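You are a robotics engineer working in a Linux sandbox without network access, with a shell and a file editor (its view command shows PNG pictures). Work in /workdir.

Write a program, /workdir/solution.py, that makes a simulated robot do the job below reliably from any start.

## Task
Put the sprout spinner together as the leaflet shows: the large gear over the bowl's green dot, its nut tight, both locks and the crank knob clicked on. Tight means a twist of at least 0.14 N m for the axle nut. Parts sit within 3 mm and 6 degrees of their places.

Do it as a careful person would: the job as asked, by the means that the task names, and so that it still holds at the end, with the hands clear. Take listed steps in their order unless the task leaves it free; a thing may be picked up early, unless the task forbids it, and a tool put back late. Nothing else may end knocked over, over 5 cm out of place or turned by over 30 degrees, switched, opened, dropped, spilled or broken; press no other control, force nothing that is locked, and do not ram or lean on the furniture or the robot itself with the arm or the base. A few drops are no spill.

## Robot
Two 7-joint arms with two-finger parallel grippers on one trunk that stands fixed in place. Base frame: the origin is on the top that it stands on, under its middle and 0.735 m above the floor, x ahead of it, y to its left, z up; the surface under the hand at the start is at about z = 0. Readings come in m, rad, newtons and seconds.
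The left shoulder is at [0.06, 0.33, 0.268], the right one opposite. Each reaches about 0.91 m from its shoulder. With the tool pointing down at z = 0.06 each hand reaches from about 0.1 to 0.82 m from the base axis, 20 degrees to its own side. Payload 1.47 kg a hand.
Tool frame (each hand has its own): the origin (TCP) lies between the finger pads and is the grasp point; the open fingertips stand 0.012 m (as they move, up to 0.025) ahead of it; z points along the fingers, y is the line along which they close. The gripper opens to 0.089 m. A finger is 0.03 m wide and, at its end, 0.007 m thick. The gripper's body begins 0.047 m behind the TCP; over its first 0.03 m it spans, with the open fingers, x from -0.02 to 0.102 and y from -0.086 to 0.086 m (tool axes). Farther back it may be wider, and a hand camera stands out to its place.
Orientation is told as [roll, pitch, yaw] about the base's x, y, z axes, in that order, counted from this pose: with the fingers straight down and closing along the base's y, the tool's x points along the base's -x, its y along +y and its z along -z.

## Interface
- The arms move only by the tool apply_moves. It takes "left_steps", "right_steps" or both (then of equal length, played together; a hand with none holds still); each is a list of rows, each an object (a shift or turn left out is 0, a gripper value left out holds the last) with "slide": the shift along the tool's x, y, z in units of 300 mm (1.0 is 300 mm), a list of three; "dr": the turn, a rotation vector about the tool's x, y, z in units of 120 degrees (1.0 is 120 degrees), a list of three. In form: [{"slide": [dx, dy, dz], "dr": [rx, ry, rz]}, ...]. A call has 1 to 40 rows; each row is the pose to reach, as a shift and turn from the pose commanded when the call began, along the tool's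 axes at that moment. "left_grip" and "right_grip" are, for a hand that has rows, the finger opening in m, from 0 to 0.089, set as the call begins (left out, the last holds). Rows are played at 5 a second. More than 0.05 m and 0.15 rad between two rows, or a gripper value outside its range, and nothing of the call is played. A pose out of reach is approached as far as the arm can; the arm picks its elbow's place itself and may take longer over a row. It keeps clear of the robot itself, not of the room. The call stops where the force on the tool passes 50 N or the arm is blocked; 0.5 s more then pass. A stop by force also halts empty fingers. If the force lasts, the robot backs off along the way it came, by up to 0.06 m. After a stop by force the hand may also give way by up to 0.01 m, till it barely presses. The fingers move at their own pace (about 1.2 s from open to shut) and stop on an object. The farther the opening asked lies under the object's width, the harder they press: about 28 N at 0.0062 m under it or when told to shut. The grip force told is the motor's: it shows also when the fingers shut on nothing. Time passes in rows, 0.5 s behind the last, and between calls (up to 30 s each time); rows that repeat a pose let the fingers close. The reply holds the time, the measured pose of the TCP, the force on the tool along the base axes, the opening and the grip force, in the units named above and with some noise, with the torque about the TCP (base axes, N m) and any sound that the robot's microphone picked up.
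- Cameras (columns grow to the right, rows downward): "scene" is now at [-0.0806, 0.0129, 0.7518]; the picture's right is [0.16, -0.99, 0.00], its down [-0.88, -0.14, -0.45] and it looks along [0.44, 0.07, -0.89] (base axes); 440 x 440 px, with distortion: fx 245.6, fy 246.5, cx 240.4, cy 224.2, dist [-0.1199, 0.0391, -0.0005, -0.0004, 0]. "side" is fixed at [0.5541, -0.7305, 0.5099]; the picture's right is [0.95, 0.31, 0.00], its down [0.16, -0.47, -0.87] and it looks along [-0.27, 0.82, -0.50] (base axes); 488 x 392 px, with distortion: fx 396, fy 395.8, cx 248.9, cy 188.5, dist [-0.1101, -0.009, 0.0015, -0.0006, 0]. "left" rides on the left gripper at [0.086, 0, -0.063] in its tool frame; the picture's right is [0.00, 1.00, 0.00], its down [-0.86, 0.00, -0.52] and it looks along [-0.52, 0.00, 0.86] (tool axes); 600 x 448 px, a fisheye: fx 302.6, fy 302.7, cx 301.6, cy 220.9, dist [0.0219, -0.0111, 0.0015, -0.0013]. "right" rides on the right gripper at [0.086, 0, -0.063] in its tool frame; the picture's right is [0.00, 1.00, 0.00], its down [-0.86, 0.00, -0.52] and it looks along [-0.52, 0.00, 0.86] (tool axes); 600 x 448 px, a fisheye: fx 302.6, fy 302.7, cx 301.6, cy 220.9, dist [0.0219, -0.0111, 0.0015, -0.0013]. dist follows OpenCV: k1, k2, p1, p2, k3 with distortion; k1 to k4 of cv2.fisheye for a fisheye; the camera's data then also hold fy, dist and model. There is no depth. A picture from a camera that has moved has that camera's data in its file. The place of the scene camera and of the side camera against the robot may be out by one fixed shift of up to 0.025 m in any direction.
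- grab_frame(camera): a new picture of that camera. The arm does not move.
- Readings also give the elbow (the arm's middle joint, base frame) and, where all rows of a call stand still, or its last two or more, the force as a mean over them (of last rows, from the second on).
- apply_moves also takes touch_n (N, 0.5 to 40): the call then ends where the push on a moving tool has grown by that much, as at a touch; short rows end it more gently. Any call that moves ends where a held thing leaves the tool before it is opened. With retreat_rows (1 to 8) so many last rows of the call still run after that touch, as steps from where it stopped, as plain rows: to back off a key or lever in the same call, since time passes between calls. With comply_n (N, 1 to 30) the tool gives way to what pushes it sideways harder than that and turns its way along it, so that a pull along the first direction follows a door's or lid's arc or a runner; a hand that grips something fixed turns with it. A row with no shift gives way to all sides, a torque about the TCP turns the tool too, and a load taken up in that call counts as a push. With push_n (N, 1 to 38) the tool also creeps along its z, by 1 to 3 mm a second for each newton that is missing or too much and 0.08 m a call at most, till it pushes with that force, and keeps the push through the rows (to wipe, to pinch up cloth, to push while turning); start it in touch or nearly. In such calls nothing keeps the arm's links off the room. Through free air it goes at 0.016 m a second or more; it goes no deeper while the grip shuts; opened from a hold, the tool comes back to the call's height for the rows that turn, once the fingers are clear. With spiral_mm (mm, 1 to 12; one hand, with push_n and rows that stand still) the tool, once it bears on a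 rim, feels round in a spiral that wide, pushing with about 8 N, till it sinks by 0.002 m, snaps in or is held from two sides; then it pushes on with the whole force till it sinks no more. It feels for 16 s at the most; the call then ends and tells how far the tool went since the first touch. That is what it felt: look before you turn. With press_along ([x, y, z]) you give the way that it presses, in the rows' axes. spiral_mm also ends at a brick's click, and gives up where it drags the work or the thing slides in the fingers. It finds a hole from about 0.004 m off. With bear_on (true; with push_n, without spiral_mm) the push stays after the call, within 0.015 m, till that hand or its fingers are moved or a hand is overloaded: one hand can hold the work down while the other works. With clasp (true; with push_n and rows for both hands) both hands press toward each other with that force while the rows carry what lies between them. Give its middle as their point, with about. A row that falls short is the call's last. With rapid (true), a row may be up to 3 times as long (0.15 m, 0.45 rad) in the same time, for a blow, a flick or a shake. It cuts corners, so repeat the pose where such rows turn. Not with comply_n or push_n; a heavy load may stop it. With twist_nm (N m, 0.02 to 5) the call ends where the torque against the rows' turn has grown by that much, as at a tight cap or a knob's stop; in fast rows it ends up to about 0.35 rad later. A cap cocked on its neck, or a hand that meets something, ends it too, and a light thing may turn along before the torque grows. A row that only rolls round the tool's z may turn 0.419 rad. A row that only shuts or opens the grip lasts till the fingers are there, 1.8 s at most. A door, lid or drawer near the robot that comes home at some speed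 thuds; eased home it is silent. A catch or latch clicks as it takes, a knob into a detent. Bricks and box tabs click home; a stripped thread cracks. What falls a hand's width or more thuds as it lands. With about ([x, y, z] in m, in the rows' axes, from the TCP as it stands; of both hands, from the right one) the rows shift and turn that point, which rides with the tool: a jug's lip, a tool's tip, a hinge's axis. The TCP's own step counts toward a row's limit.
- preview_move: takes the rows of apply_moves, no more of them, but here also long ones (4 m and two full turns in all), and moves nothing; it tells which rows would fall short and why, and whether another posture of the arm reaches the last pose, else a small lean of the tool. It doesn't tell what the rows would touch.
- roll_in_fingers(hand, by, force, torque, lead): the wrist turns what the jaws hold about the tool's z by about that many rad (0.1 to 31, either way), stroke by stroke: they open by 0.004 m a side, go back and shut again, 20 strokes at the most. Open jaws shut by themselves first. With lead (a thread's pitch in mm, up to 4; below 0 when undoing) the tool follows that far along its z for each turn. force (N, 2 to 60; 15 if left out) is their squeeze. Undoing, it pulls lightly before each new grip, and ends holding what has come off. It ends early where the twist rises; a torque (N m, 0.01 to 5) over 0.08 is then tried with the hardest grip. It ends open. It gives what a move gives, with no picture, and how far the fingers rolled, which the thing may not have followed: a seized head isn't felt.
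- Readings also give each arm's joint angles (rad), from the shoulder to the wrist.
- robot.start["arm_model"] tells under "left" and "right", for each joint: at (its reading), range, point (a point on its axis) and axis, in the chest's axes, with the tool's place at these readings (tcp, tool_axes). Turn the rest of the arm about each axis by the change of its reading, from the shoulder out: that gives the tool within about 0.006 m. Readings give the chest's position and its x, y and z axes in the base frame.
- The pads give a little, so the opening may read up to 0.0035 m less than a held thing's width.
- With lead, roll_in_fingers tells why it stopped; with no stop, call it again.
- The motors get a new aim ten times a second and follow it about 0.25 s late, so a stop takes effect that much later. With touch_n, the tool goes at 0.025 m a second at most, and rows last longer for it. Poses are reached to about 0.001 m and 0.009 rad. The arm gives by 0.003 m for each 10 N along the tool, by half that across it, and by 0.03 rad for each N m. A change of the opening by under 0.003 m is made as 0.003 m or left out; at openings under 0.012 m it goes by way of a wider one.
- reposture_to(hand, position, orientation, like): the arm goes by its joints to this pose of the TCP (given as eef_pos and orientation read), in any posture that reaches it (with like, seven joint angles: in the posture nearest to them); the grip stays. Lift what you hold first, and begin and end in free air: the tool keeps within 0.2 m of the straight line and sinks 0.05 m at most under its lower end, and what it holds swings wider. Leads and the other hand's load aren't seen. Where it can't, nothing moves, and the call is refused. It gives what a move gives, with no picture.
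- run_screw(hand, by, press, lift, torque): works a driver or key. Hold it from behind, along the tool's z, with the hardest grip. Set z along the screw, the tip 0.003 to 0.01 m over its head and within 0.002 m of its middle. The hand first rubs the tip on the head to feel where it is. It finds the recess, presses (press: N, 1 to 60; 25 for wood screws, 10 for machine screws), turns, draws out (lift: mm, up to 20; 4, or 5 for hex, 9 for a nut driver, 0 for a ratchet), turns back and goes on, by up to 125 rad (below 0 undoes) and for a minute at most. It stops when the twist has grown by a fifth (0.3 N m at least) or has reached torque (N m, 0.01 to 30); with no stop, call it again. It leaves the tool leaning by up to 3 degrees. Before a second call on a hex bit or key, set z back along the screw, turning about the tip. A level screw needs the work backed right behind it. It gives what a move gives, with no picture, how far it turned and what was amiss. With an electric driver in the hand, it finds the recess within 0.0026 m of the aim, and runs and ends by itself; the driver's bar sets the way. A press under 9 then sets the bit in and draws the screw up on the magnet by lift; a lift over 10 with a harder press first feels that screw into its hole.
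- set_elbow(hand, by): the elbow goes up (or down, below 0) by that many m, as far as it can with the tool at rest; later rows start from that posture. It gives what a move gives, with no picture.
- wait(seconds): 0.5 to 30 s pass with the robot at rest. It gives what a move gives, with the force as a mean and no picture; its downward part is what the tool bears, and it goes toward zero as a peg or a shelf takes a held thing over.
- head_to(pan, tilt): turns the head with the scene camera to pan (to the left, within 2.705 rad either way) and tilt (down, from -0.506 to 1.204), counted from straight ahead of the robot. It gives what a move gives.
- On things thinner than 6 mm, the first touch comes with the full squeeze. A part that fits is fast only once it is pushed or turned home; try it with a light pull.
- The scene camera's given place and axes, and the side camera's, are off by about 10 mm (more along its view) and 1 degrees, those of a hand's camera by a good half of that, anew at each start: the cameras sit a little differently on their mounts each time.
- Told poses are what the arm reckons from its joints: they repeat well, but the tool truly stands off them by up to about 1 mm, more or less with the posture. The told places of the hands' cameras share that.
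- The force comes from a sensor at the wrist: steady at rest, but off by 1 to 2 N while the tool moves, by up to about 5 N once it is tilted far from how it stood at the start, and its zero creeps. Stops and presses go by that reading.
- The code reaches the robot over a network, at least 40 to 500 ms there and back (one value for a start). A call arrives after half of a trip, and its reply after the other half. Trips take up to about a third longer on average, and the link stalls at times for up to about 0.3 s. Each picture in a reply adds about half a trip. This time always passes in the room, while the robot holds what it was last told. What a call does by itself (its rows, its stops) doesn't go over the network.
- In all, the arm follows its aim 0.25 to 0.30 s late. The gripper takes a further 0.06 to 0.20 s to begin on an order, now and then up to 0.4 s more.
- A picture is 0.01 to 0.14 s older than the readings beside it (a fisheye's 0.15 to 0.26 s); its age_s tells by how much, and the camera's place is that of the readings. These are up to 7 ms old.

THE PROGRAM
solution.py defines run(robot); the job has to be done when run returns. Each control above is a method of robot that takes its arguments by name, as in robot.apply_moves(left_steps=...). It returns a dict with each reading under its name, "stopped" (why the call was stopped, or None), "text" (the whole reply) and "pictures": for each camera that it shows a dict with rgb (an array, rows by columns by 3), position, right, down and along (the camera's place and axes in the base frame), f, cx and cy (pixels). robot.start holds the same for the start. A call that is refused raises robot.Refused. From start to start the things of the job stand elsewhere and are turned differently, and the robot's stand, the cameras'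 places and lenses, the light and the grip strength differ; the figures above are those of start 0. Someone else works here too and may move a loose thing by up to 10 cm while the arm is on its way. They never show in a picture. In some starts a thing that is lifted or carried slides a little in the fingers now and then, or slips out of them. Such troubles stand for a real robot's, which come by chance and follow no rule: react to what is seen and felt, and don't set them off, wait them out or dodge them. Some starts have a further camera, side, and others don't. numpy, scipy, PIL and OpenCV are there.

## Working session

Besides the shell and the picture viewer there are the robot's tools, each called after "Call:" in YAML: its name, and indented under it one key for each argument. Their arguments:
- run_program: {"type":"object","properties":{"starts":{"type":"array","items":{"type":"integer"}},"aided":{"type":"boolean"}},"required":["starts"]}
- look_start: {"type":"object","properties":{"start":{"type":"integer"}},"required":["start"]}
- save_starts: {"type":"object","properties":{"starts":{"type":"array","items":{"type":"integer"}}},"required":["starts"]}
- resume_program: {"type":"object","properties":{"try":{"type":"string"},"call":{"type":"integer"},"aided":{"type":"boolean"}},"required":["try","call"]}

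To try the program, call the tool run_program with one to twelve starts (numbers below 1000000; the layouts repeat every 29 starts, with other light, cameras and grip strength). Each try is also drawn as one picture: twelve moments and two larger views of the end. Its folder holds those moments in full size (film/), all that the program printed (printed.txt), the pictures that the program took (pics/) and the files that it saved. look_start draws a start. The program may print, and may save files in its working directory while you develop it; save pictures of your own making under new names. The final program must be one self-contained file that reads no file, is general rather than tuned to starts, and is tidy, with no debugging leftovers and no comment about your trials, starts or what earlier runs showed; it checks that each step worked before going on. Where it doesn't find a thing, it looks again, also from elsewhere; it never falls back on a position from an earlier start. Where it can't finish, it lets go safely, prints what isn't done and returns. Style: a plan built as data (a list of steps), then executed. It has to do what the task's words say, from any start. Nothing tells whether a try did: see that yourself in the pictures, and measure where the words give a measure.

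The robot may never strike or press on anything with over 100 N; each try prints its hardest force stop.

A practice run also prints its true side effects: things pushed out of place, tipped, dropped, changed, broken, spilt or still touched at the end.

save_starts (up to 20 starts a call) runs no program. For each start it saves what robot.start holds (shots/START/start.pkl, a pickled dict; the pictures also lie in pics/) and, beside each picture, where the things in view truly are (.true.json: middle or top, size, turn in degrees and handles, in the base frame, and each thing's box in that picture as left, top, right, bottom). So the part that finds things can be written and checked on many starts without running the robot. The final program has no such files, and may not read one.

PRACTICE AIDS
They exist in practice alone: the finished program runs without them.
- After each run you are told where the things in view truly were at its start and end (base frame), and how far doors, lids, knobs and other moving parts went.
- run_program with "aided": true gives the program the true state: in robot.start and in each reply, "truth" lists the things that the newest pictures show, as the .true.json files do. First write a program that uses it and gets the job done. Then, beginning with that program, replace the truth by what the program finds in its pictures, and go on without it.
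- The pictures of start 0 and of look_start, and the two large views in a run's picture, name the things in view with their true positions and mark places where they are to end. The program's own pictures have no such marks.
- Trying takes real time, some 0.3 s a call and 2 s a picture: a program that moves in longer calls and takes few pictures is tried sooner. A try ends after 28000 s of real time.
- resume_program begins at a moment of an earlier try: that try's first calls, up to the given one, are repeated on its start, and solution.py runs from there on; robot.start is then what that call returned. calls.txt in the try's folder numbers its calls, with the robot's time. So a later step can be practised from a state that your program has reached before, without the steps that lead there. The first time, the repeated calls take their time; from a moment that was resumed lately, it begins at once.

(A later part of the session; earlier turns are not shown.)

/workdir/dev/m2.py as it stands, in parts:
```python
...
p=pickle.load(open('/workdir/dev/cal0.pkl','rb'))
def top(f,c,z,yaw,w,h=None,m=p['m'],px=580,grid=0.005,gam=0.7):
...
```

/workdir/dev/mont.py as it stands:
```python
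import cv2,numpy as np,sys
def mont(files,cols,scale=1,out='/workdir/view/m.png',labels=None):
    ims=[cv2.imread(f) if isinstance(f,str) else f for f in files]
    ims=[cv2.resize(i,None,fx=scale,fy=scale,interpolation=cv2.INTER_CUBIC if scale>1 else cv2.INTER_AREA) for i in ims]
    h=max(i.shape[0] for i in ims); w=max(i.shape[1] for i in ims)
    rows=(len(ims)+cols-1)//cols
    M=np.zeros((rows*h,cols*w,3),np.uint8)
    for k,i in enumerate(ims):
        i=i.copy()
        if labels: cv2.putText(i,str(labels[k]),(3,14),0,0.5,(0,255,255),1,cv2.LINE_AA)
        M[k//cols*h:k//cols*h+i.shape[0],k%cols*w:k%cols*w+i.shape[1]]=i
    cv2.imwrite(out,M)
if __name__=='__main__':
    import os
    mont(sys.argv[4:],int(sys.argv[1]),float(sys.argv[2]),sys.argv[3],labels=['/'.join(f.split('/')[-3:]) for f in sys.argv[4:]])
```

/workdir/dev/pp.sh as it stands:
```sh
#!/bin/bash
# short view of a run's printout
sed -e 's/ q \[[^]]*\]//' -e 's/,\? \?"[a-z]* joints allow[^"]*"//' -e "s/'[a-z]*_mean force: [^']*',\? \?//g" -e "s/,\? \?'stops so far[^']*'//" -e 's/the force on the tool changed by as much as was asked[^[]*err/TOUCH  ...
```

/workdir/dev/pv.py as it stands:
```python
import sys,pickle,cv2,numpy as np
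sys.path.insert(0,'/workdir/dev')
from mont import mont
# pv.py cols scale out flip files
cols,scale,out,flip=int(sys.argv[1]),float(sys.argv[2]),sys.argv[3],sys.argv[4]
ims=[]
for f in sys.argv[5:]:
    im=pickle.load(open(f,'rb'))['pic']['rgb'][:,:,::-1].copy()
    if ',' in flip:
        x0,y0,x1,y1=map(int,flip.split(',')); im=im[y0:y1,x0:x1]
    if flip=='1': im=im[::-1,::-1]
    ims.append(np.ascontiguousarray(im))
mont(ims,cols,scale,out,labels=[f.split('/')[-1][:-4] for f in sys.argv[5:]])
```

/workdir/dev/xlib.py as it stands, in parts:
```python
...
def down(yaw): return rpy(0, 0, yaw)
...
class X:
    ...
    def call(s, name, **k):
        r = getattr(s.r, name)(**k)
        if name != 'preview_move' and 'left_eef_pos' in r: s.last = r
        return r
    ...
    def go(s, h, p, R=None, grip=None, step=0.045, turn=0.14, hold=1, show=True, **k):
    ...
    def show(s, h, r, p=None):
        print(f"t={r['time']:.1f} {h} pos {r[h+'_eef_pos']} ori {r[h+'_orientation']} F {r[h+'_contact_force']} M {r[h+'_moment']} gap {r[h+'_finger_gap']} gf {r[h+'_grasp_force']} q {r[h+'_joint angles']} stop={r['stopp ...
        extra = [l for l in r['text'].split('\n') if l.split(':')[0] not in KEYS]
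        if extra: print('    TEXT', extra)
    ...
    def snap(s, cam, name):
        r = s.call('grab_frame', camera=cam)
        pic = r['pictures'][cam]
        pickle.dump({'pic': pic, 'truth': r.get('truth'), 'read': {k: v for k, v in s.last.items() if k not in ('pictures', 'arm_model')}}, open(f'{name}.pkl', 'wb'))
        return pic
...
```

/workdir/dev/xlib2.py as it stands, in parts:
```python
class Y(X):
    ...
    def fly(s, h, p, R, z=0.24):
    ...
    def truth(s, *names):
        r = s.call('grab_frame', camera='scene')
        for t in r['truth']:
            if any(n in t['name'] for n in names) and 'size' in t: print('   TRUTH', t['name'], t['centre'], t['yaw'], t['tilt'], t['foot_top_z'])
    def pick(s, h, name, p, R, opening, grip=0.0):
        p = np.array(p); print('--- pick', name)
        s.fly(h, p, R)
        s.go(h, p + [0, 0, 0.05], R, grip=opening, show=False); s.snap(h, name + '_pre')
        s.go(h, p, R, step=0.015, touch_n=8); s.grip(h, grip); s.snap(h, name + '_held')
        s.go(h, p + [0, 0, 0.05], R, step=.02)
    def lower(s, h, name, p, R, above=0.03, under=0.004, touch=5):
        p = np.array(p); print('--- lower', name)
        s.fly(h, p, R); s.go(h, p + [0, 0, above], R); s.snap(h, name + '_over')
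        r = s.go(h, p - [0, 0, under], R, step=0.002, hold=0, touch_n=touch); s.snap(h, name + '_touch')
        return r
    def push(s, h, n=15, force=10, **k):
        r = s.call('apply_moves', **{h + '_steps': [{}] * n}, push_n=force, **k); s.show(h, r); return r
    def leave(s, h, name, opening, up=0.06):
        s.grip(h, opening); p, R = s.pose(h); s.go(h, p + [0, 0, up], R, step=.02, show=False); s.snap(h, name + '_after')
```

Call:
resume_program:
  try: "009_start0"
  call: 73
  aided: true

```text
start 0: the program ran to its end; ended at 143 s after 31 calls; force stops 0; side effects: none; picture: runs/010_start0/film.png
truly, at the start (base frame, m): spinner bowl middle [0.293, 0.073, 0.052], turned -105.0 degrees; spinner basket middle [0.29, 0.355, 0.04], turned 76.0 degrees; drive disc middle [0.438, 0.525, 0.033], turned -84.0 degrees; spinner lid middle [0.385, -0.193, 0.024], turned -92.0 degrees; small gear middle [0.304, 0.23, 0.01], turned 129.0 degrees; large gear middle [0.198, -0.144, 0.021], turned -102.0 degrees; lid lock middle [0.165, 0.459, 0.01], turned -115.0 degrees; lid lock middle [0.212, -0.284, 0.02], turned 116.0 degrees; axle nut middle [0.326, -0.377, 0.013], turned -43.0 degrees; black crank knob middle [0.208, -0.236, 0.02], turned -7.0 degrees; spinner parts board middle [0.34, 0.4, 0.005], turned -90.0 degrees; sprout spinner leaflet middle [0.615, 0.069, 0.133], turned -91.0 degrees; spinner parts board middle [0.325, -0.211, 0.005], turned -92.0 degrees
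truly, at the end (base frame, m): spinner bowl middle [0.293, 0.074, 0.052], turned -105.0 degrees; drive disc middle [0.293, 0.073, 0.087], turned -135.0 degrees; spinner lid middle [0.293, 0.074, 0.1], turned -105.0 degrees; small gear middle [0.304, 0.23, 0.01], turned 129.0 degrees; large gear middle [0.198, -0.144, 0.021], turned -102.0 degrees; lid lock middle [0.165, 0.459, 0.01], turned -115.0 degrees; lid lock middle [0.27, -0.015, 0.101], turned 155.0 degrees; axle nut middle [0.326, -0.377, 0.013], turned -43.0 degrees; black crank knob middle [0.206, -0.233, 0.02], turned 135.0 degrees; spinner parts board middle [0.325, -0.211, 0.005], turned -92.0 degrees; spinner parts board middle [0.34, 0.4, 0.005], turned -90.0 degrees; sprout spinner leaflet middle [0.615, 0.069, 0.133], turned -91.0 degrees
joints allow a turn about the tool's z of: [3.84, -2.793]"]
   TRUTH spinner bowl [0.293, 0.073, 0.052] -105.0 0 [0.0, 0.103]
   TRUTH lid lock [0.165, 0.459, 0.01] -115.0 0 [0.0, 0.02]
   TRUTH lid lock [0.27, -0.015, 0.101] 161.0 0 [0.091, 0.112]
t=133.2 right pos [0.2717, -0.0085, 0.1235] ori [0.002, -0.347, -1.831] F [-2.5, -3.6, 16.1] M [-0.1, 0.07, 0.01] gap 0.018 gf 27.6 q [2.04, 0.23, -1.038, 2.183, 0.093, 1.175, -0.38] stop=None 
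    TEXT ['left_mean force: [-0.04, -0.03, 0.16]', 'right_mean force: [-2.04, -3.1, 15.2]', "right joints allow a turn about the tool's z of: [3.84, -2.793]", 'heard: snap']
   TRUTH spinner bowl [0.293, 0.073, 0.052] -105.0 0 [0.0, 0.103]
   TRUTH lid lock [0.165, 0.459, 0.01] -115.0 0 [0.0, 0.02]
   TRUTH lid lock [0.27, -0.016, 0.1] 161.0 0 [0.09, 0.111]
t=135.7 right pos [0.2719, -0.0084, 0.1225] ori [0.0, -0.349, -1.831] F [-2.9, -4.3, 18.9] M [-0.15, 0.13, -0.01] gap 0.018 gf 28.3 q [2.035, 0.234, -1.033, 2.183, 0.098, 1.173, -0.384] stop=None 
    TEXT ['left_mean force: [-0.05, -0.01, 0.14]', 'right_mean force: [-2.95, -4.23, 18.94]', "right joints allow a turn about the tool's z of: [3.84, -2.793]"]
   TRUTH spinner bowl [0.293, 0.073, 0.052] -105.0 0 [0.0, 0.103]
   TRUTH lid lock [0.165, 0.459, 0.01] -115.0 0 [0.0, 0.02]
   TRUTH lid lock [0.27, -0.015, 0.1] 160.0 0 [0.09, 0.111]
t=138.3 right pos [0.2721, -0.0075, 0.1182] ori [-0.002, -0.347, -1.831] F [-4.3, -4.2, 24.0] M [-0.17, 0.19, -0.01] gap 0.0176 gf 27.6 q [2.025, 0.25, -1.025, 2.183, 0.112, 1.164, -0.393] stop=None 
    TEXT ['left_mean force: [-0.07, -0.01, 0.14]', 'right_mean force: [-3.85, -4.09, 22.13]', "right joints allow a turn about the tool's z of: [3.665, -2.793]"]
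   TRUTH spinner bowl [0.293, 0.074, 0.052] -105.0 0 [0.0, 0.103]
   TRUTH lid lock [0.165, 0.459, 0.01] -115.0 0 [0.0, 0.02]
   TRUTH lid lock [0.27, -0.015, 0.1] 156.0 0 [0.09, 0.11]
t=140.5 right pos [0.2722, -0.0074, 0.1181] ori [-0.004, -0.347, -1.829] F [0.0, -0.7, 0.1] M [0.1, 0.0, -0.01] gap 0.0348 gf 0.2 q [2.021, 0.246, -1.019, 2.185, 0.11, 1.162, -0.393] stop=None 
    TEXT ['left_mean force: [-0.05, 0.03, 0.12]', 'right_mean force: [0.05, -0.59, 0.38]', "right joints allow a turn about the tool's z of: [3.84, -2.793]"]
   TRUTH spinner bowl [0.293, 0.074, 0.052] -105.0 0 [0.0, 0.103]
   TRUTH spinner lid [0.293, 0.074, 0.1] -105.0 0 [0.086, 0.115]
   TRUTH lid lock [0.165, 0.459, 0.01] -115.0 0 [0.0, 0.02]
   TRUTH lid lock [0.27, -0.015, 0.101] 155.0 0 [0.091, 0.111]
```

```bash
cd /workdir; bash dev/pp.sh runs/010_start0/printed.txt | grep -av "0.459\|TEXT \[, \]" | head -50; d=runs/010_start0; python3 dev/pv.py 3 0.9 view/m.png 0 $d/lock_{pre,held,over,touch,pushed,after}.pkl
```

```text
--- pick lock
t=106.2 right pos [0.2174, -0.2811, 0.2397] ori [-0.004, -0.346, -2.62] F [-0.1, 0.3, 0.0] M [-0.04, -0.02, 0.02] gap 0.0352 gf 0.0 stop=None err [-0.1 -0.5 -0.3]
t=111.1 right pos [0.2178, -0.2808, 0.0427] ori [-0.003, -0.346, -2.616] F [-0.3, 0.0, 0.0] M [0.0, -0.04, 0.0] gap 0.0352 gf 0.1 stop=stopped in row 5 (right hand): TOUCH err [ 0.3 -0.2  5.2]
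    TEXT [, "stopped in row 5 (right hand): the force on the tool changed by as much as was asked; the commanded pose now lies on the row's line, as far along as the tool got"]
t=112.6 right pos [0.2176, -0.2808, 0.0434] ori [-0.003, -0.346, -2.616] F [0.3, -0.3, 0.0] M [0.05, 0.04, -0.03] gap 0.018 gf 27.0 stop=None 
t=114.3 right pos [0.2177, -0.2807, 0.0874] ori [-0.003, -0.344, -2.617] F [0.0, -0.4, 0.0] M [0.05, -0.01, -0.02] gap 0.018 gf 27.4 stop=None err [ 0.2 -0.1 -0.1]
--- lower lock
t=118.9 right pos [0.2719, -0.0091, 0.2401] ori [-0.002, -0.352, -1.834] F [-0.3, -0.1, 0.3] M [0.04, -0.05, 0.0] gap 0.018 gf 27.6 stop=None err [0.2 0.2 0.1]
t=120.6 right pos [0.2722, -0.0098, 0.1406] ori [0.003, -0.346, -1.831] F [-0.1, -0.2, -0.2] M [0.01, -0.01, 0.0] gap 0.018 gf 28.1 stop=None err [ 0.5 -0.5 -0.4]
t=122.8 right pos [0.2716, -0.0092, 0.1328] ori [0.003, -0.346, -1.831] F [0.1, 0.6, 0.0] M [0.04, 0.0, -0.01] gap 0.018 gf 28.2 stop=stopped in row 7 (right hand): TOUCH err [-0.1  0.1 18.8]
    TEXT [, "stopped in row 7 (right hand): the force on the tool changed by as much as was asked; the commanded pose now lies on the row's line, as far along as the tool got"]
   TRUTH spinner bowl [0.293, 0.073, 0.052] -105.0 0 [0.0, 0.103]
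   TRUTH lid lock [0.27, -0.016, 0.11] 161.0 0 [0.1, 0.12]
t=125.6 right pos [0.2715, -0.0091, 0.1247] ori [0.003, -0.346, -1.831] F [-0.4, 0.0, 1.6] M [0.05, -0.04, 0.01] gap 0.018 gf 27.9 stop=None 
   TRUTH spinner bowl [0.293, 0.073, 0.052] -105.0 0 [0.0, 0.103]
   TRUTH lid lock [0.27, -0.016, 0.102] 161.0 0 [0.092, 0.112]
t=128.2 right pos [0.2716, -0.0088, 0.1245] ori [0.003, -0.346, -1.831] F [-0.2, -0.2, 7.4] M [-0.03, 0.03, 0.0] gap 0.018 gf 28.3 stop=None 
   TRUTH spinner bowl [0.293, 0.073, 0.052] -105.0 0 [0.0, 0.103]
   TRUTH lid lock [0.27, -0.016, 0.102] 161.0 0 [0.092, 0.112]
t=130.7 right pos [0.2718, -0.0086, 0.1245] ori [0.003, -0.346, -1.831] F [-0.9, -1.5, 10.9] M [-0.04, 0.01, 0.0] gap 0.018 gf 27.9 stop=None 
   TRUTH spinner bowl [0.293, 0.073, 0.052] -105.0 0 [0.0, 0.103]
   TRUTH lid lock [0.27, -0.015, 0.101] 161.0 0 [0.091, 0.112]
t=133.2 right pos [0.2717, -0.0085, 0.1235] ori [0.002, -0.347, -1.831] F [-2.5, -3.6, 16.1] M [-0.1, 0.07, 0.01] gap 0.018 gf 27.6 stop=None 
    TEXT ['heard: snap']
   TRUTH spinner bowl [0.293, 0.073, 0.052] -105.0 0 [0.0, 0.103]
   TRUTH lid lock [0.27, -0.016, 0.1] 161.0 0 [0.09, 0.111]
t=135.7 right pos [0.2719, -0.0084, 0.1225] ori [0.0, -0.349, -1.831] F [-2.9, -4.3, 18.9] M [-0.15, 0.13, -0.01] gap 0.018 gf 28.3 stop=None 
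   TRUTH spinner bowl [0.293, 0.073, 0.052] -105.0 0 [0.0, 0.103]
   TRUTH lid lock [0.27, -0.015, 0.1] 160.0 0 [0.09, 0.111]
t=138.3 right pos [0.2721, -0.0075, 0.1182] ori [-0.002, -0.347, -1.831] F [-4.3, -4.2, 24.0] M [-0.17, 0.19, -0.01] gap 0.0176 gf 27.6 stop=None 
   TRUTH spinner bowl [0.293, 0.074, 0.052] -105.0 0 [0.0, 0.103]
   TRUTH lid lock [0.27, -0.015, 0.1] 156.0 0 [0.09, 0.11]
t=140.5 right pos [0.2722, -0.0074, 0.1181] ori [-0.004, -0.347, -1.829] F [0.0, -0.7, 0.1] M [0.1, 0.0, -0.01] gap 0.0348 gf 0.2 stop=None 
   TRUTH spinner bowl [0.293, 0.074, 0.052] -105.0 0 [0.0, 0.103]
   TRUTH spinner lid [0.293, 0.074, 0.1] -105.0 0 [0.086, 0.115]
   TRUTH lid lock [0.27, -0.015, 0.101] 155.0 0 [0.091, 0.111]
```

View /workdir/view/m.png

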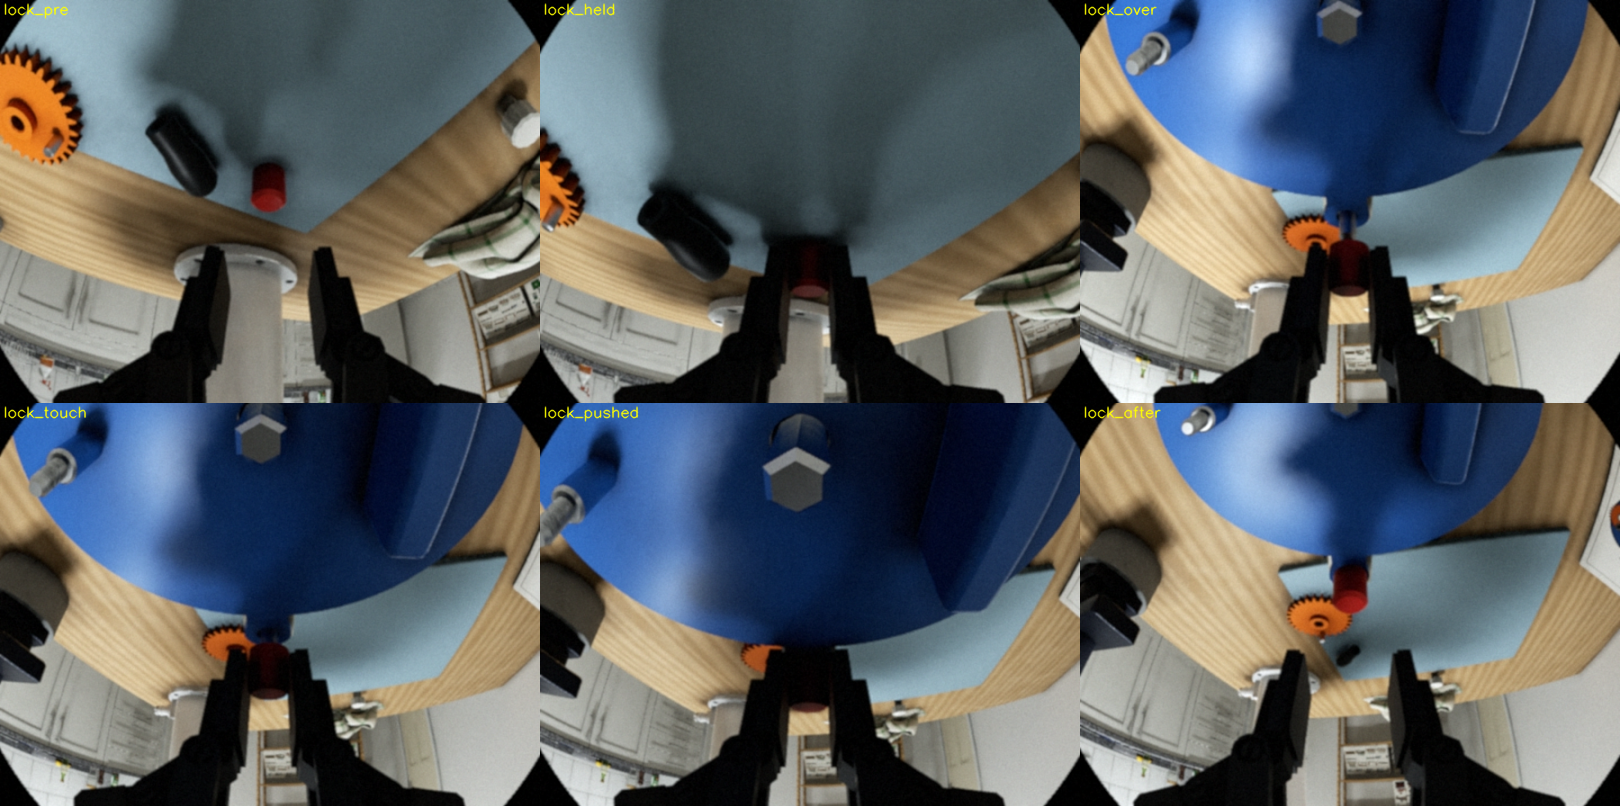

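```bash
cd /workdir; tail -3 runs/010_start0/calls.txt; cat > dev/e9.py <<'EOF'
def run(robot):
    x = Y(robot); r = math.radians
    BL = np.array([.2931, .0731, 0]); BR = np.array([.294, .0739, 0]); Z = np.array([0, 0, 1.])
    EX = np.array([math.cos(r(-105)), math.sin(r(-105)), 0]); EY = np.cross(Z, EX)
    x.fly('right', [0.33, -0.3, 0.3], down(-1))
    x.pick('left', 'sgear', [0.304, 0.2305, 0.0395], down(r(-90)), 0.035)
    x.truth('small', 'disc')
    x.lower('left', 'sgear', BL + Z * (0.09 + 0.0395), down(r(6 - 60 + 20)), above=0.03, under=0.002, touch=3)
    x.truth('small', 'disc')
    x.push('left', 8, 4); x.truth('small', 'disc')
    for k in range(3):
        q = x.call('apply_moves', left_steps=[{'dr': [0, 0, (i + 1) * 2 / 120]} for i in range(10)], push_n=4); x.show('left', q); x.truth('small', 'disc')
    x.snap('left', 'sgear_pushed')
    x.leave('left', 'sgear', 0.03); x.truth('small', 'disc', 'bowl')
    x.fly('left', [0.35, 0.4, 0.3], down(-1))
    x.pick('right', 'lgear', [0.199, -0.1435, 0.011 + 0.019], down(r(-12)), 0.088)
    x.truth('large')
    x.lower('right', 'lgear', BR - 0.0456 * EY + Z * (0.09 + 0.02), down(r(-15)), above=0.035, under=0.002, touch=3)
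    x.truth('gear')
    x.push('right', 8, 4); x.truth('gear', 'disc')
    x.snap('right', 'lgear_pushed')
EOF
cat dev/xlib.py dev/kin.py dev/xlib2.py dev/e9.py > solution.py
```

```text
102 142.0 s apply_moves
103 142.2 s grab_frame
104 142.4 s grab_frame
```

Call:
resume_program:
  try: "010_start0"
  call: 102
  aided: true

```text
start 0: the program ran to its end; ended at 214 s after 50 calls; force stops 0; side effects: sp wheel is still touched; picture: runs/011_start0/film.png
truly, at the start (base frame, m): spinner bowl middle [0.293, 0.073, 0.052], turned -105.0 degrees; spinner basket middle [0.29, 0.355, 0.04], turned 76.0 degrees; drive disc middle [0.438, 0.525, 0.033], turned -84.0 degrees; spinner lid middle [0.385, -0.193, 0.024], turned -92.0 degrees; small gear middle [0.304, 0.23, 0.01], turned 129.0 degrees; large gear middle [0.198, -0.144, 0.021], turned -102.0 degrees; lid lock middle [0.165, 0.459, 0.01], turned -115.0 degrees; lid lock middle [0.212, -0.284, 0.02], turned 116.0 degrees; axle nut middle [0.326, -0.377, 0.013], turned -43.0 degrees; black crank knob middle [0.208, -0.236, 0.02], turned -7.0 degrees; spinner parts board middle [0.34, 0.4, 0.005], turned -90.0 degrees; sprout spinner leaflet middle [0.615, 0.069, 0.133], turned -91.0 degrees; spinner parts board middle [0.325, -0.211, 0.005], turned -92.0 degrees
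truly, at the end (base frame, m): spinner bowl middle [0.293, 0.074, 0.052], turned -105.0 degrees; drive disc middle [0.293, 0.074, 0.087], turned -169.0 degrees; spinner lid middle [0.294, 0.074, 0.1], turned -105.0 degrees; small gear middle [0.294, 0.074, 0.1], turned 127.0 degrees; large gear middle [0.249, 0.086, 0.116], turned -105.0 degrees; lid lock middle [0.27, -0.015, 0.101], turned 155.0 degrees; axle nut middle [0.326, -0.377, 0.013], turned -43.0 degrees; black crank knob middle [0.206, -0.233, 0.02], turned 135.0 degrees; spinner parts board middle [0.34, 0.4, 0.005], turned -90.0 degrees; spinner parts board middle [0.325, -0.211, 0.005], turned -92.0 degrees; sprout spinner leaflet middle [0.615, 0.069, 0.133], turned -91.0 degrees
.143, 0.0298] ori [-0.004, -0.002, -0.211] F [0.3, -0.5, 0.6] M [0.02, 0.03, 0.0] gap 0.0744 gf 27.7 q [0.922, -0.337, 0.016, 3.077, 0.007, 0.401, -2.002] stop=None 
    TEXT ['left_mean force: [0.13, 0.01, 0.1]', 'right_mean force: [0.08, -0.34, 0.59]', "right joints allow a turn about the tool's z of: [3.142, -1.745]"]
t=202.2 right pos [0.1991, -0.1441, 0.0798] ori [0.0, -0.003, -0.211] F [-0.2, 0.0, -0.5] M [0.01, -0.02, -0.02] gap 0.0744 gf 27.5 q [0.923, -0.609, 0.009, 3.049, 0.003, 0.698, -2.002] stop=None err [ 0.1 -0.6 -0.2]
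    TEXT ["right joints allow a turn about the tool's z of: [3.665, -1.92]"]
   TRUTH large gear [0.198, -0.144, 0.071] -102.0 0 [0.06, 0.081]
--- lower lgear
t=205.9 right pos [0.2494, 0.086, 0.2397] ori [0.0, 0.003, -0.258] F [-0.5, -0.5, -0.7] M [0.07, -0.07, -0.01] gap 0.0744 gf 26.9 q [0.607, -0.056, 0.524, 2.061, 0.033, 1.129, -1.766] stop=None err [-0.6  0.3 -0.3]
t=207.6 right pos [0.2504, 0.0848, 0.1453] ori [-0.002, -0.003, -0.262] F [0.0, -0.2, -0.5] M [0.03, 0.0, -0.02] gap 0.0744 gf 27.1 q [0.616, 0.072, 0.532, 2.22, -0.052, 0.862, -1.698] stop=None err [ 0.4 -0.9  0.3]
    TEXT ["right joints allow a turn about the tool's z of: [4.712, -1.396]"]
t=211.0 right pos [0.2502, 0.0862, 0.1248] ori [-0.002, -0.003, -0.26] F [-0.2, -0.1, 0.8] M [0.05, 0.0, -0.01] gap 0.0744 gf 27.5 q [0.621, 0.117, 0.529, 2.238, -0.087, 0.806, -1.672] stop=stopped in row 13 (right hand): the force on the tool changed by as much as was asked; the commanded pose now lies on the row's line, as far along as the tool got err [ 0.2  0.5 16.8]
    TEXT ["right joints allow a turn about the tool's z of: [4.712, -1.396]", "stopped in row 13 (right hand): the force on the tool changed by as much as was asked; the commanded pose now lies on the row's line, as far along as the tool got"]
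   TRUTH small gear [0.293, 0.074, 0.1] 127.0 0 [0.09, 0.109]
   TRUTH large gear [0.249, 0.087, 0.116] -105.0 6 [0.101, 0.13]
t=213.8 right pos [0.2502, 0.086, 0.1248] ori [-0.002, -0.003, -0.262] F [-1.3, -1.4, 4.8] M [0.01, 0.0, -0.01] gap 0.0744 gf 27.4 q [0.621, 0.117, 0.529, 2.239, -0.087, 0.806, -1.672] stop=None 
    TEXT ['left_mean force: [0.08, -0.02, 0.04]', 'right_mean force: [-1.0, -0.86, 3.59]', "right joints allow a turn about the tool's z of: [4.712, -1.396]"]
   TRUTH drive disc [0.293, 0.074, 0.087] -169.0 0 [0.064, 0.11]
   TRUTH small gear [0.294, 0.074, 0.1] 127.0 0 [0.09, 0.109]
   TRUTH large gear [0.249, 0.086, 0.116] -105.0 6 [0.101, 0.13]
```

```bash
cd /workdir; bash dev/pp.sh runs/011_start0/printed.txt | grep -av "0.459\|TEXT \[, \]" | head -70; d=runs/011_start0; python3 dev/pv.py 3 0.9 view/m.png 0 $d/sgear_{held,touch,pushed,after}.pkl $d/lgear_{pre,held,over,touch,pushed}.pkl
```

```text
t=146.4 right pos [0.3293, -0.3001, 0.3004] ori [-0.002, 0.005, -1.0] F [-0.2, -0.4, 0.1] M [0.08, -0.02, -0.01] gap 0.0348 gf 0.1 stop=None err [-0.7 -0.1  0.4]
--- pick sgear
t=148.1 left pos [0.3043, 0.23, 0.2402] ori [0.0, 0.002, -1.571] F [-0.2, 0.0, 0.1] M [-0.01, -0.04, 0.0] gap 0.0352 gf 0.1 stop=None err [ 0.3 -0.5  0.2]
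t=153.0 left pos [0.3044, 0.2297, 0.0389] ori [0.0, 0.0, -1.571] F [0.0, 0.0, 0.0] M [-0.01, -0.01, 0.0] gap 0.0352 gf 0.0 stop=None err [ 0.4 -0.8 -0.6]
t=154.5 left pos [0.3044, 0.2298, 0.0389] ori [0.002, -0.007, -1.569] F [0.0, 0.1, 0.1] M [-0.03, -0.01, 0.0] gap 0.0188 gf 28.5 stop=None 
t=156.2 left pos [0.3044, 0.2301, 0.0903] ori [0.0, 0.0, -1.571] F [-0.2, 0.0, 0.0] M [-0.01, -0.04, -0.01] gap 0.0188 gf 28.0 stop=None err [ 0.4 -0.4  0.8]
   TRUTH drive disc [0.293, 0.073, 0.087] -135.0 0 [0.064, 0.11]
   TRUTH small gear [0.304, 0.231, 0.061] 129.0 0 [0.051, 0.07]
--- lower sgear
t=164.4 left pos [0.2934, 0.0723, 0.2401] ori [-0.002, 0.002, -0.593] F [-0.2, 0.1, 0.1] M [-0.03, -0.03, -0.01] gap 0.0188 gf 27.7 stop=None err [ 0.3 -0.8  0.1]
t=165.7 left pos [0.2928, 0.0737, 0.1595] ori [0.002, -0.003, -0.593] F [-0.1, 0.0, 0.0] M [-0.01, -0.02, -0.01] gap 0.0188 gf 27.9 stop=None err [-0.3  0.6  0. ]
t=168.3 left pos [0.2935, 0.0731, 0.147] ori [0.002, -0.003, -0.593] F [0.0, 0.1, 0.8] M [0.0, -0.05, -0.01] gap 0.0188 gf 28.5 stop=stopped in row 9 (left hand): TOUCH err [ 0.4  0.  19.5]
    TEXT [, "stopped in row 9 (left hand): the force on the tool changed by as much as was asked; the commanded pose now lies on the row's line, as far along as the tool got"]
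   TRUTH drive disc [0.293, 0.073, 0.087] -135.0 0 [0.064, 0.11]
   TRUTH small gear [0.293, 0.073, 0.117] -176.0 0 [0.108, 0.127]
t=171.1 left pos [0.2934, 0.0729, 0.147] ori [0.0, -0.005, -0.593] F [0.1, 0.6, 3.8] M [0.01, -0.02, -0.01] gap 0.0188 gf 27.4 stop=None 
   TRUTH drive disc [0.293, 0.073, 0.087] -135.0 0 [0.064, 0.11]
   TRUTH small gear [0.293, 0.073, 0.117] -176.0 0 [0.108, 0.127]
t=174.0 left pos [0.293, 0.0738, 0.1414] ori [0.001, 0.0, -0.943] F [-0.1, -0.2, 0.0] M [-0.02, -0.03, 0.0] gap 0.0188 gf 27.4 stop=None 
   TRUTH drive disc [0.293, 0.074, 0.087] -135.0 0 [0.064, 0.111]
   TRUTH small gear [0.293, 0.074, 0.112] 164.0 0 [0.102, 0.121]
t=177.0 left pos [0.2936, 0.0735, 0.133] ori [0.004, -0.002, -1.29] F [-0.6, 0.6, 3.5] M [-0.01, -0.01, 0.02] gap 0.0188 gf 27.8 stop=None 
   TRUTH drive disc [0.294, 0.074, 0.087] -147.0 0 [0.064, 0.11]
   TRUTH small gear [0.294, 0.074, 0.103] 144.0 0 [0.094, 0.113]
t=179.9 left pos [0.2933, 0.0735, 0.1305] ori [0.004, 0.0, -1.644] F [0.0, 0.0, -0.1] M [-0.01, -0.02, 0.01] gap 0.0188 gf 28.0 stop=None 
   TRUTH drive disc [0.293, 0.074, 0.087] -169.0 0 [0.064, 0.11]
   TRUTH small gear [0.293, 0.074, 0.101] 124.0 0 [0.092, 0.111]
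t=181.7 left pos [0.2933, 0.0736, 0.1314] ori [0.003, 0.0, -1.642] F [0.1, -0.1, 0.1] M [0.0, 0.02, 0.0] gap 0.0296 gf 0.1 stop=None 
   TRUTH spinner bowl [0.293, 0.074, 0.052] -105.0 0 [0.0, 0.103]
   TRUTH drive disc [0.293, 0.074, 0.087] -169.0 0 [0.064, 0.11]
   TRUTH small gear [0.293, 0.074, 0.1] 127.0 0 [0.09, 0.109]
t=191.5 left pos [0.3499, 0.3998, 0.3001] ori [0.002, 0.0, -1.002] F [0.1, 0.0, 0.1] M [-0.02, 0.01, 0.0] gap 0.0296 gf 0.0 stop=None err [-0.1 -0.2  0.1]
--- pick lgear
t=193.3 right pos [0.1986, -0.1435, 0.2397] ori [0.002, -0.003, -0.207] F [0.0, -0.1, 0.1] M [0.04, 0.0, -0.01] gap 0.0348 gf 0.0 stop=None err [-0.4  0.  -0.3]
t=198.1 right pos [0.1993, -0.1429, 0.0296] ori [-0.002, -0.002, -0.211] F [0.0, -0.2, 0.4] M [0.02, 0.01, -0.01] gap 0.088 gf 0.0 stop=None err [ 0.3  0.6 -0.4]
t=200.2 right pos [0.1992, -0.143, 0.0298] ori [-0.004, -0.002, -0.211] F [0.3, -0.5, 0.6] M [0.02, 0.03, 0.0] gap 0.0744 gf 27.7 stop=None 
t=202.2 right pos [0.1991, -0.1441, 0.0798] ori [0.0, -0.003, -0.211] F [-0.2, 0.0, -0.5] M [0.01, -0.02, -0.02] gap 0.0744 gf 27.5 stop=None err [ 0.1 -0.6 -0.2]
   TRUTH large gear [0.198, -0.144, 0.071] -102.0 0 [0.06, 0.081]
--- lower lgear
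t=205.9 right pos [0.2494, 0.086, 0.2397] ori [0.0, 0.003, -0.258] F [-0.5, -0.5, -0.7] M [0.07, -0.07, -0.01] gap 0.0744 gf 26.9 stop=None err [-0.6  0.3 -0.3]
t=207.6 right pos [0.2504, 0.0848, 0.1453] ori [-0.002, -0.003, -0.262] F [0.0, -0.2, -0.5] M [0.03, 0.0, -0.02] gap 0.0744 gf 27.1 stop=None err [ 0.4 -0.9  0.3]
t=211.0 right pos [0.2502, 0.0862, 0.1248] ori [-0.002, -0.003, -0.26] F [-0.2, -0.1, 0.8] M [0.05, 0.0, -0.01] gap 0.0744 gf 27.5 stop=stopped in row 13 (right hand): TOUCH err [ 0.2  0.5 16.8]
    TEXT [, "stopped in row 13 (right hand): the force on the tool changed by as much as was asked; the commanded pose now lies on the row's line, as far along as the tool got"]
   TRUTH small gear [0.293, 0.074, 0.1] 127.0 0 [0.09, 0.109]
   TRUTH large gear [0.249, 0.087, 0.116] -105.0 6 [0.101, 0.13]
t=213.8 right pos [0.2502, 0.086, 0.1248] ori [-0.002, -0.003, -0.262] F [-1.3, -1.4, 4.8] M [0.01, 0.0, -0.01] gap 0.0744 gf 27.4 stop=None 
   TRUTH drive disc [0.293, 0.074, 0.087] -169.0 0 [0.064, 0.11]
   TRUTH small gear [0.294, 0.074, 0.1] 127.0 0 [0.09, 0.109]
   TRUTH large gear [0.249, 0.086, 0.116] -105.0 6 [0.101, 0.13]
```

View /workdir/view/m.png

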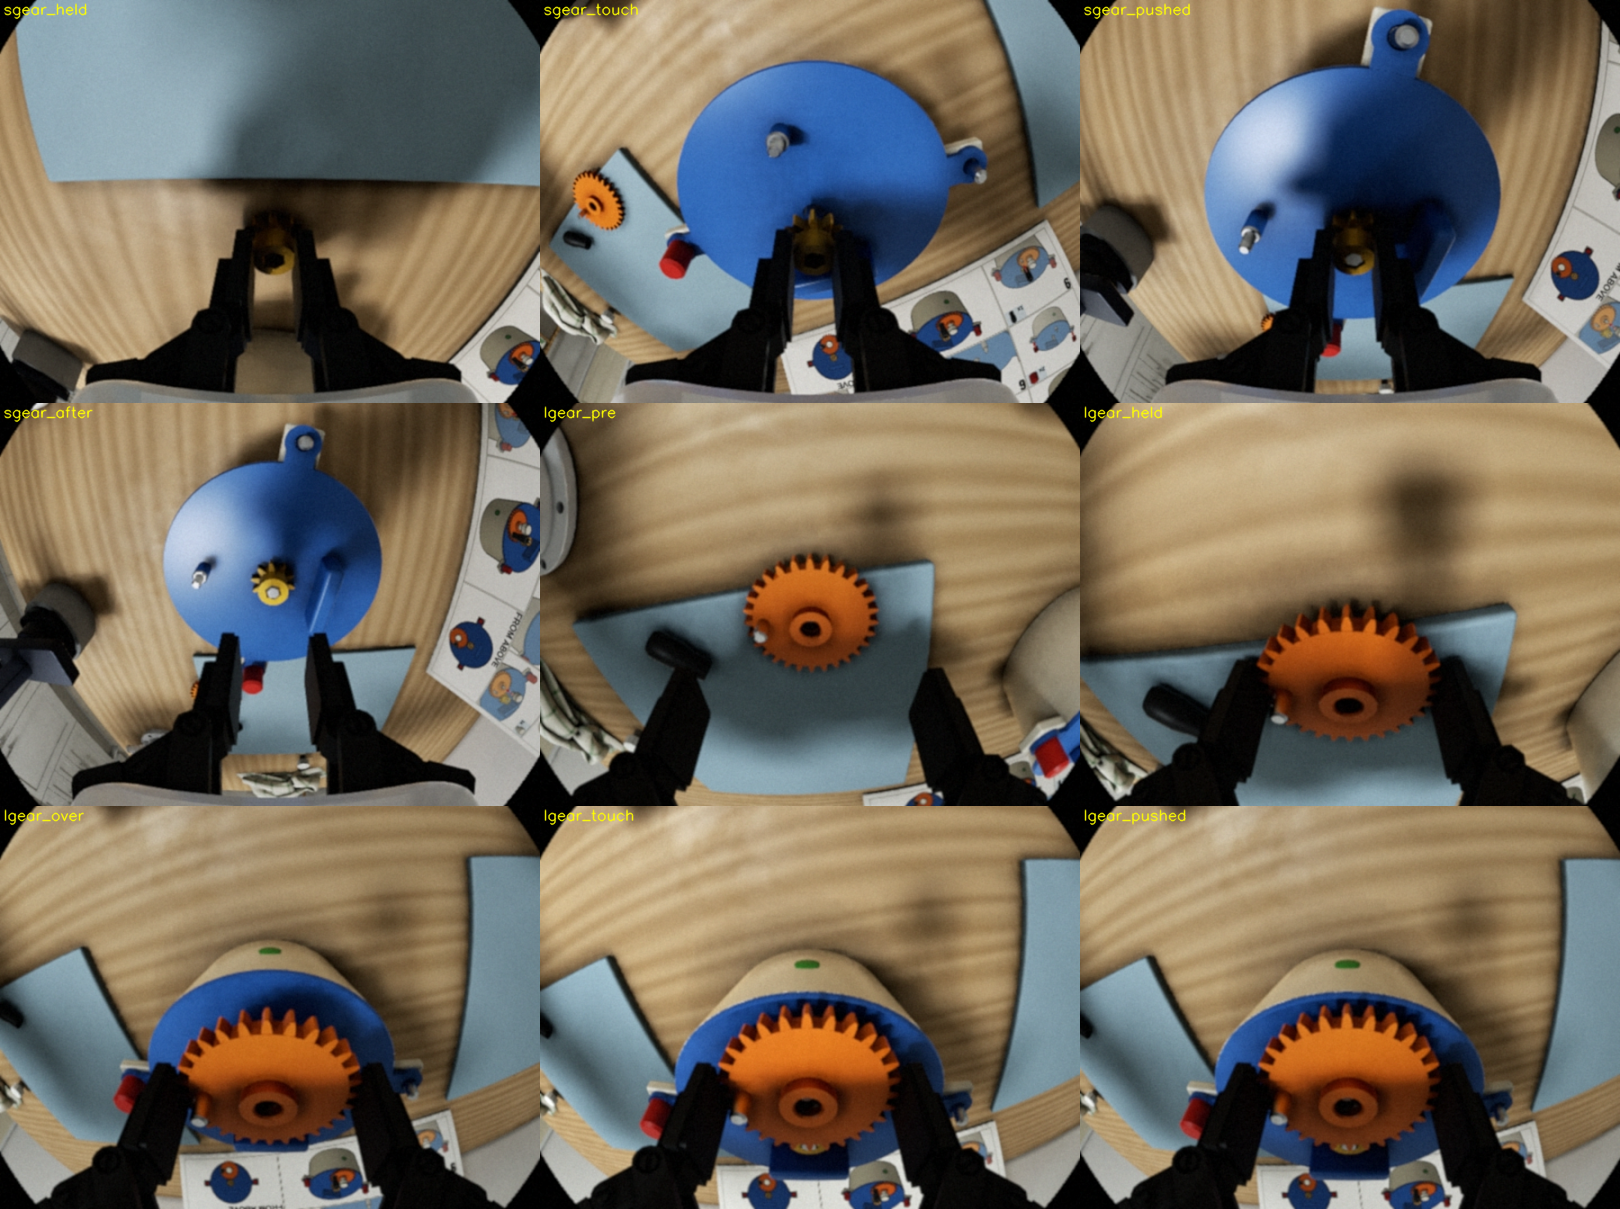

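```bash
cd /workdir; cat > dev/t4.py <<'EOF'
from m2 import *
r=np.radians; b=p['bc']; by=r(-105); EX=np.array([np.cos(by),np.sin(by)]); EY=np.array([-EX[1],EX[0]])
print(b)
a=b-0.0475*EY
d='/workdir/runs/009_start0/'
ims=[top(d+'lidon_1.pkl',a,z,by,.03,grid=.0025,px=400) for z in(.0895,.1055,.115)]+[top(d+'lidon_0.pkl',a,z,by,.03,grid=.0025,px=400) for z in(.0895,.1055,.115)]
ims+=[top(d+'lidon_1.pkl',b,.110,by,.03,grid=.0025,px=400),top(d+'lidon_0.pkl',b,.110,by,.03,grid=.0025,px=400),top('/workdir/runs/010_start0/lock_pushed.pkl',b,.110,by,.03,grid=.0025,px=400)]
mont(ims,3)
EOF
cd dev; python3 t4.py
```

```text
[0.294 0.074]
```

View /workdir/view/m.png

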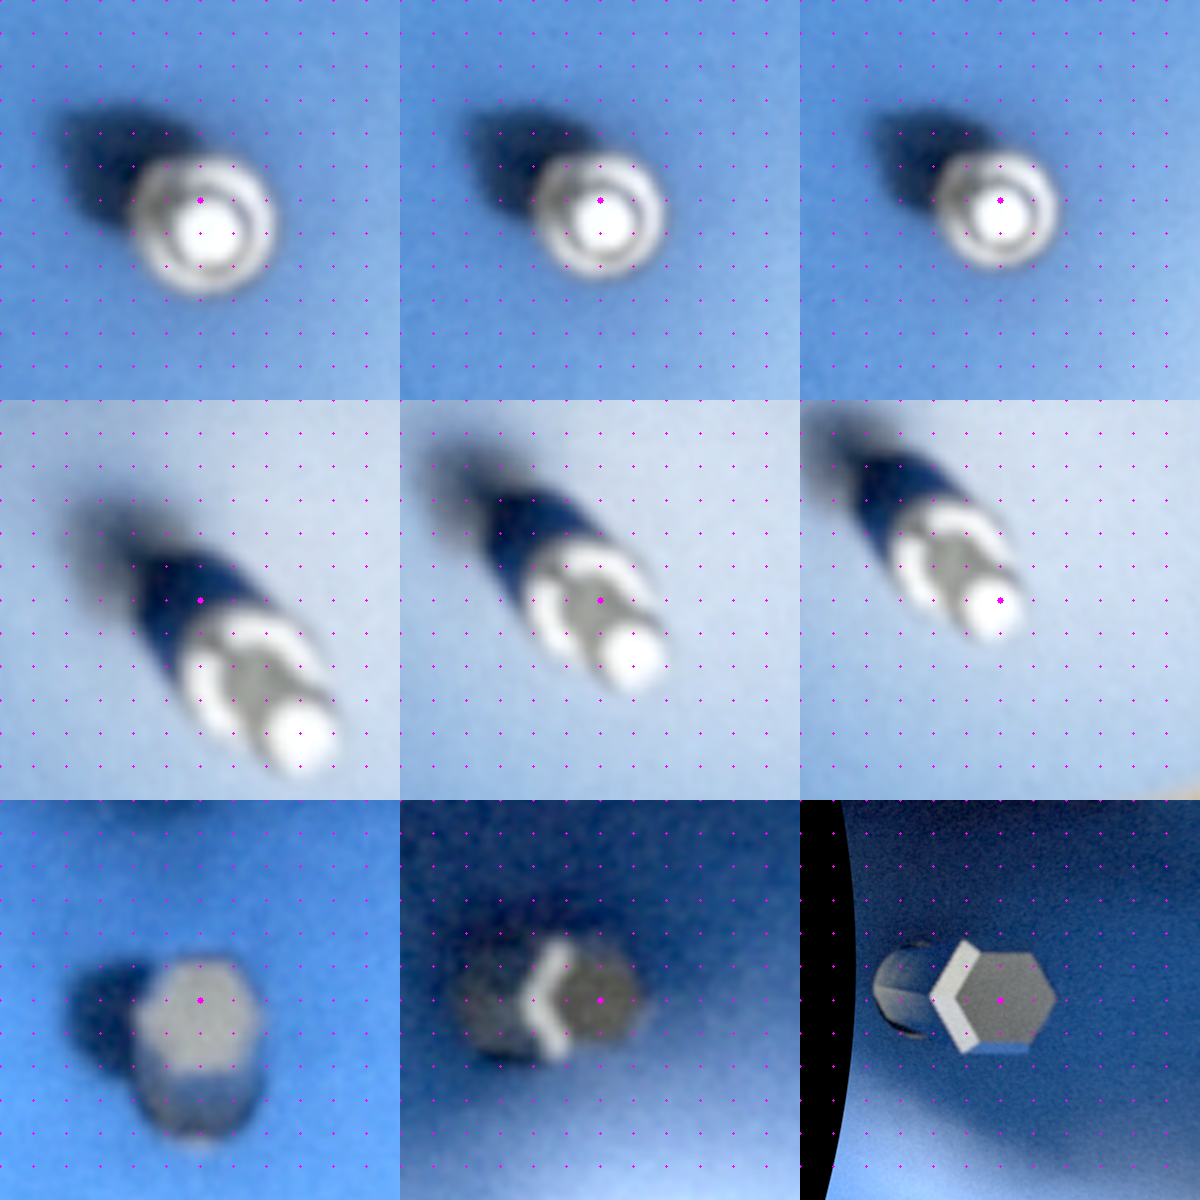

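```bash
cd /workdir; tail -12 runs/011_start0/calls.txt; cat > dev/e10.py <<'EOF'
def run(robot):
    x = Y(robot); r = math.radians
    BL = np.array([.2931, .0731, 0]); BR = np.array([.294, .0742, 0]); Z = np.array([0, 0, 1.])
    EX = np.array([math.cos(r(-105)), math.sin(r(-105)), 0]); EY = np.cross(Z, EX)
    A = BR - 0.0478 * EY
    x.go('right', A + Z * 0.145, down(r(-15)))
    x.go('right', A + Z * 0.107, down(r(-15)), step=0.002, hold=0, touch_n=3)
    x.truth('gear'); x.snap('right', 'lgear_touch')
    x.push('right', 8, 3); x.truth('gear', 'disc')
    for k in range(2):
        q = x.call('apply_moves', right_steps=[{'dr': [0, 0, (i + 1) * 1 / 120]} for i in range(10)], push_n=3); x.show('right', q); x.truth('gear', 'disc')
    x.snap('right', 'lgear_pushed')
    x.leave('right', 'lgear', 0.088); x.truth('gear', 'disc', 'bowl')
    x.pick('right', 'nut', [0.327, -0.3765, 0.014 + 0.025], down(r(-13)), 0.04)
    x.truth('nut')
    x.lower('right', 'nut', A + Z * (0.1055 + 0.039), down(r(-15)), above=0.025, under=0.002, touch=3)
    x.truth('nut', 'bowl')
    x.push('right', 8, 3); x.truth('nut')
    for k in range(2):
        q = x.call('roll_in_fingers', hand='right', by=3.14, lead=1.0, torque=0.18); x.show('right', q); x.truth('nut', 'bowl', 'large')
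    x.snap('right', 'nut_rolled')
EOF
cat dev/xlib.py dev/kin.py dev/xlib2.py dev/e10.py > solution.py
```

```text
141 202.2 s apply_moves
142 202.3 s grab_frame
143 204.1 s apply_moves
144 205.9 s reposture_to
145 207.6 s apply_moves
146 207.8 s grab_frame
147 211.0 s apply_moves
148 211.2 s grab_frame
149 211.4 s grab_frame
150 213.8 s apply_moves
151 213.9 s grab_frame
152 214.2 s grab_frame
```

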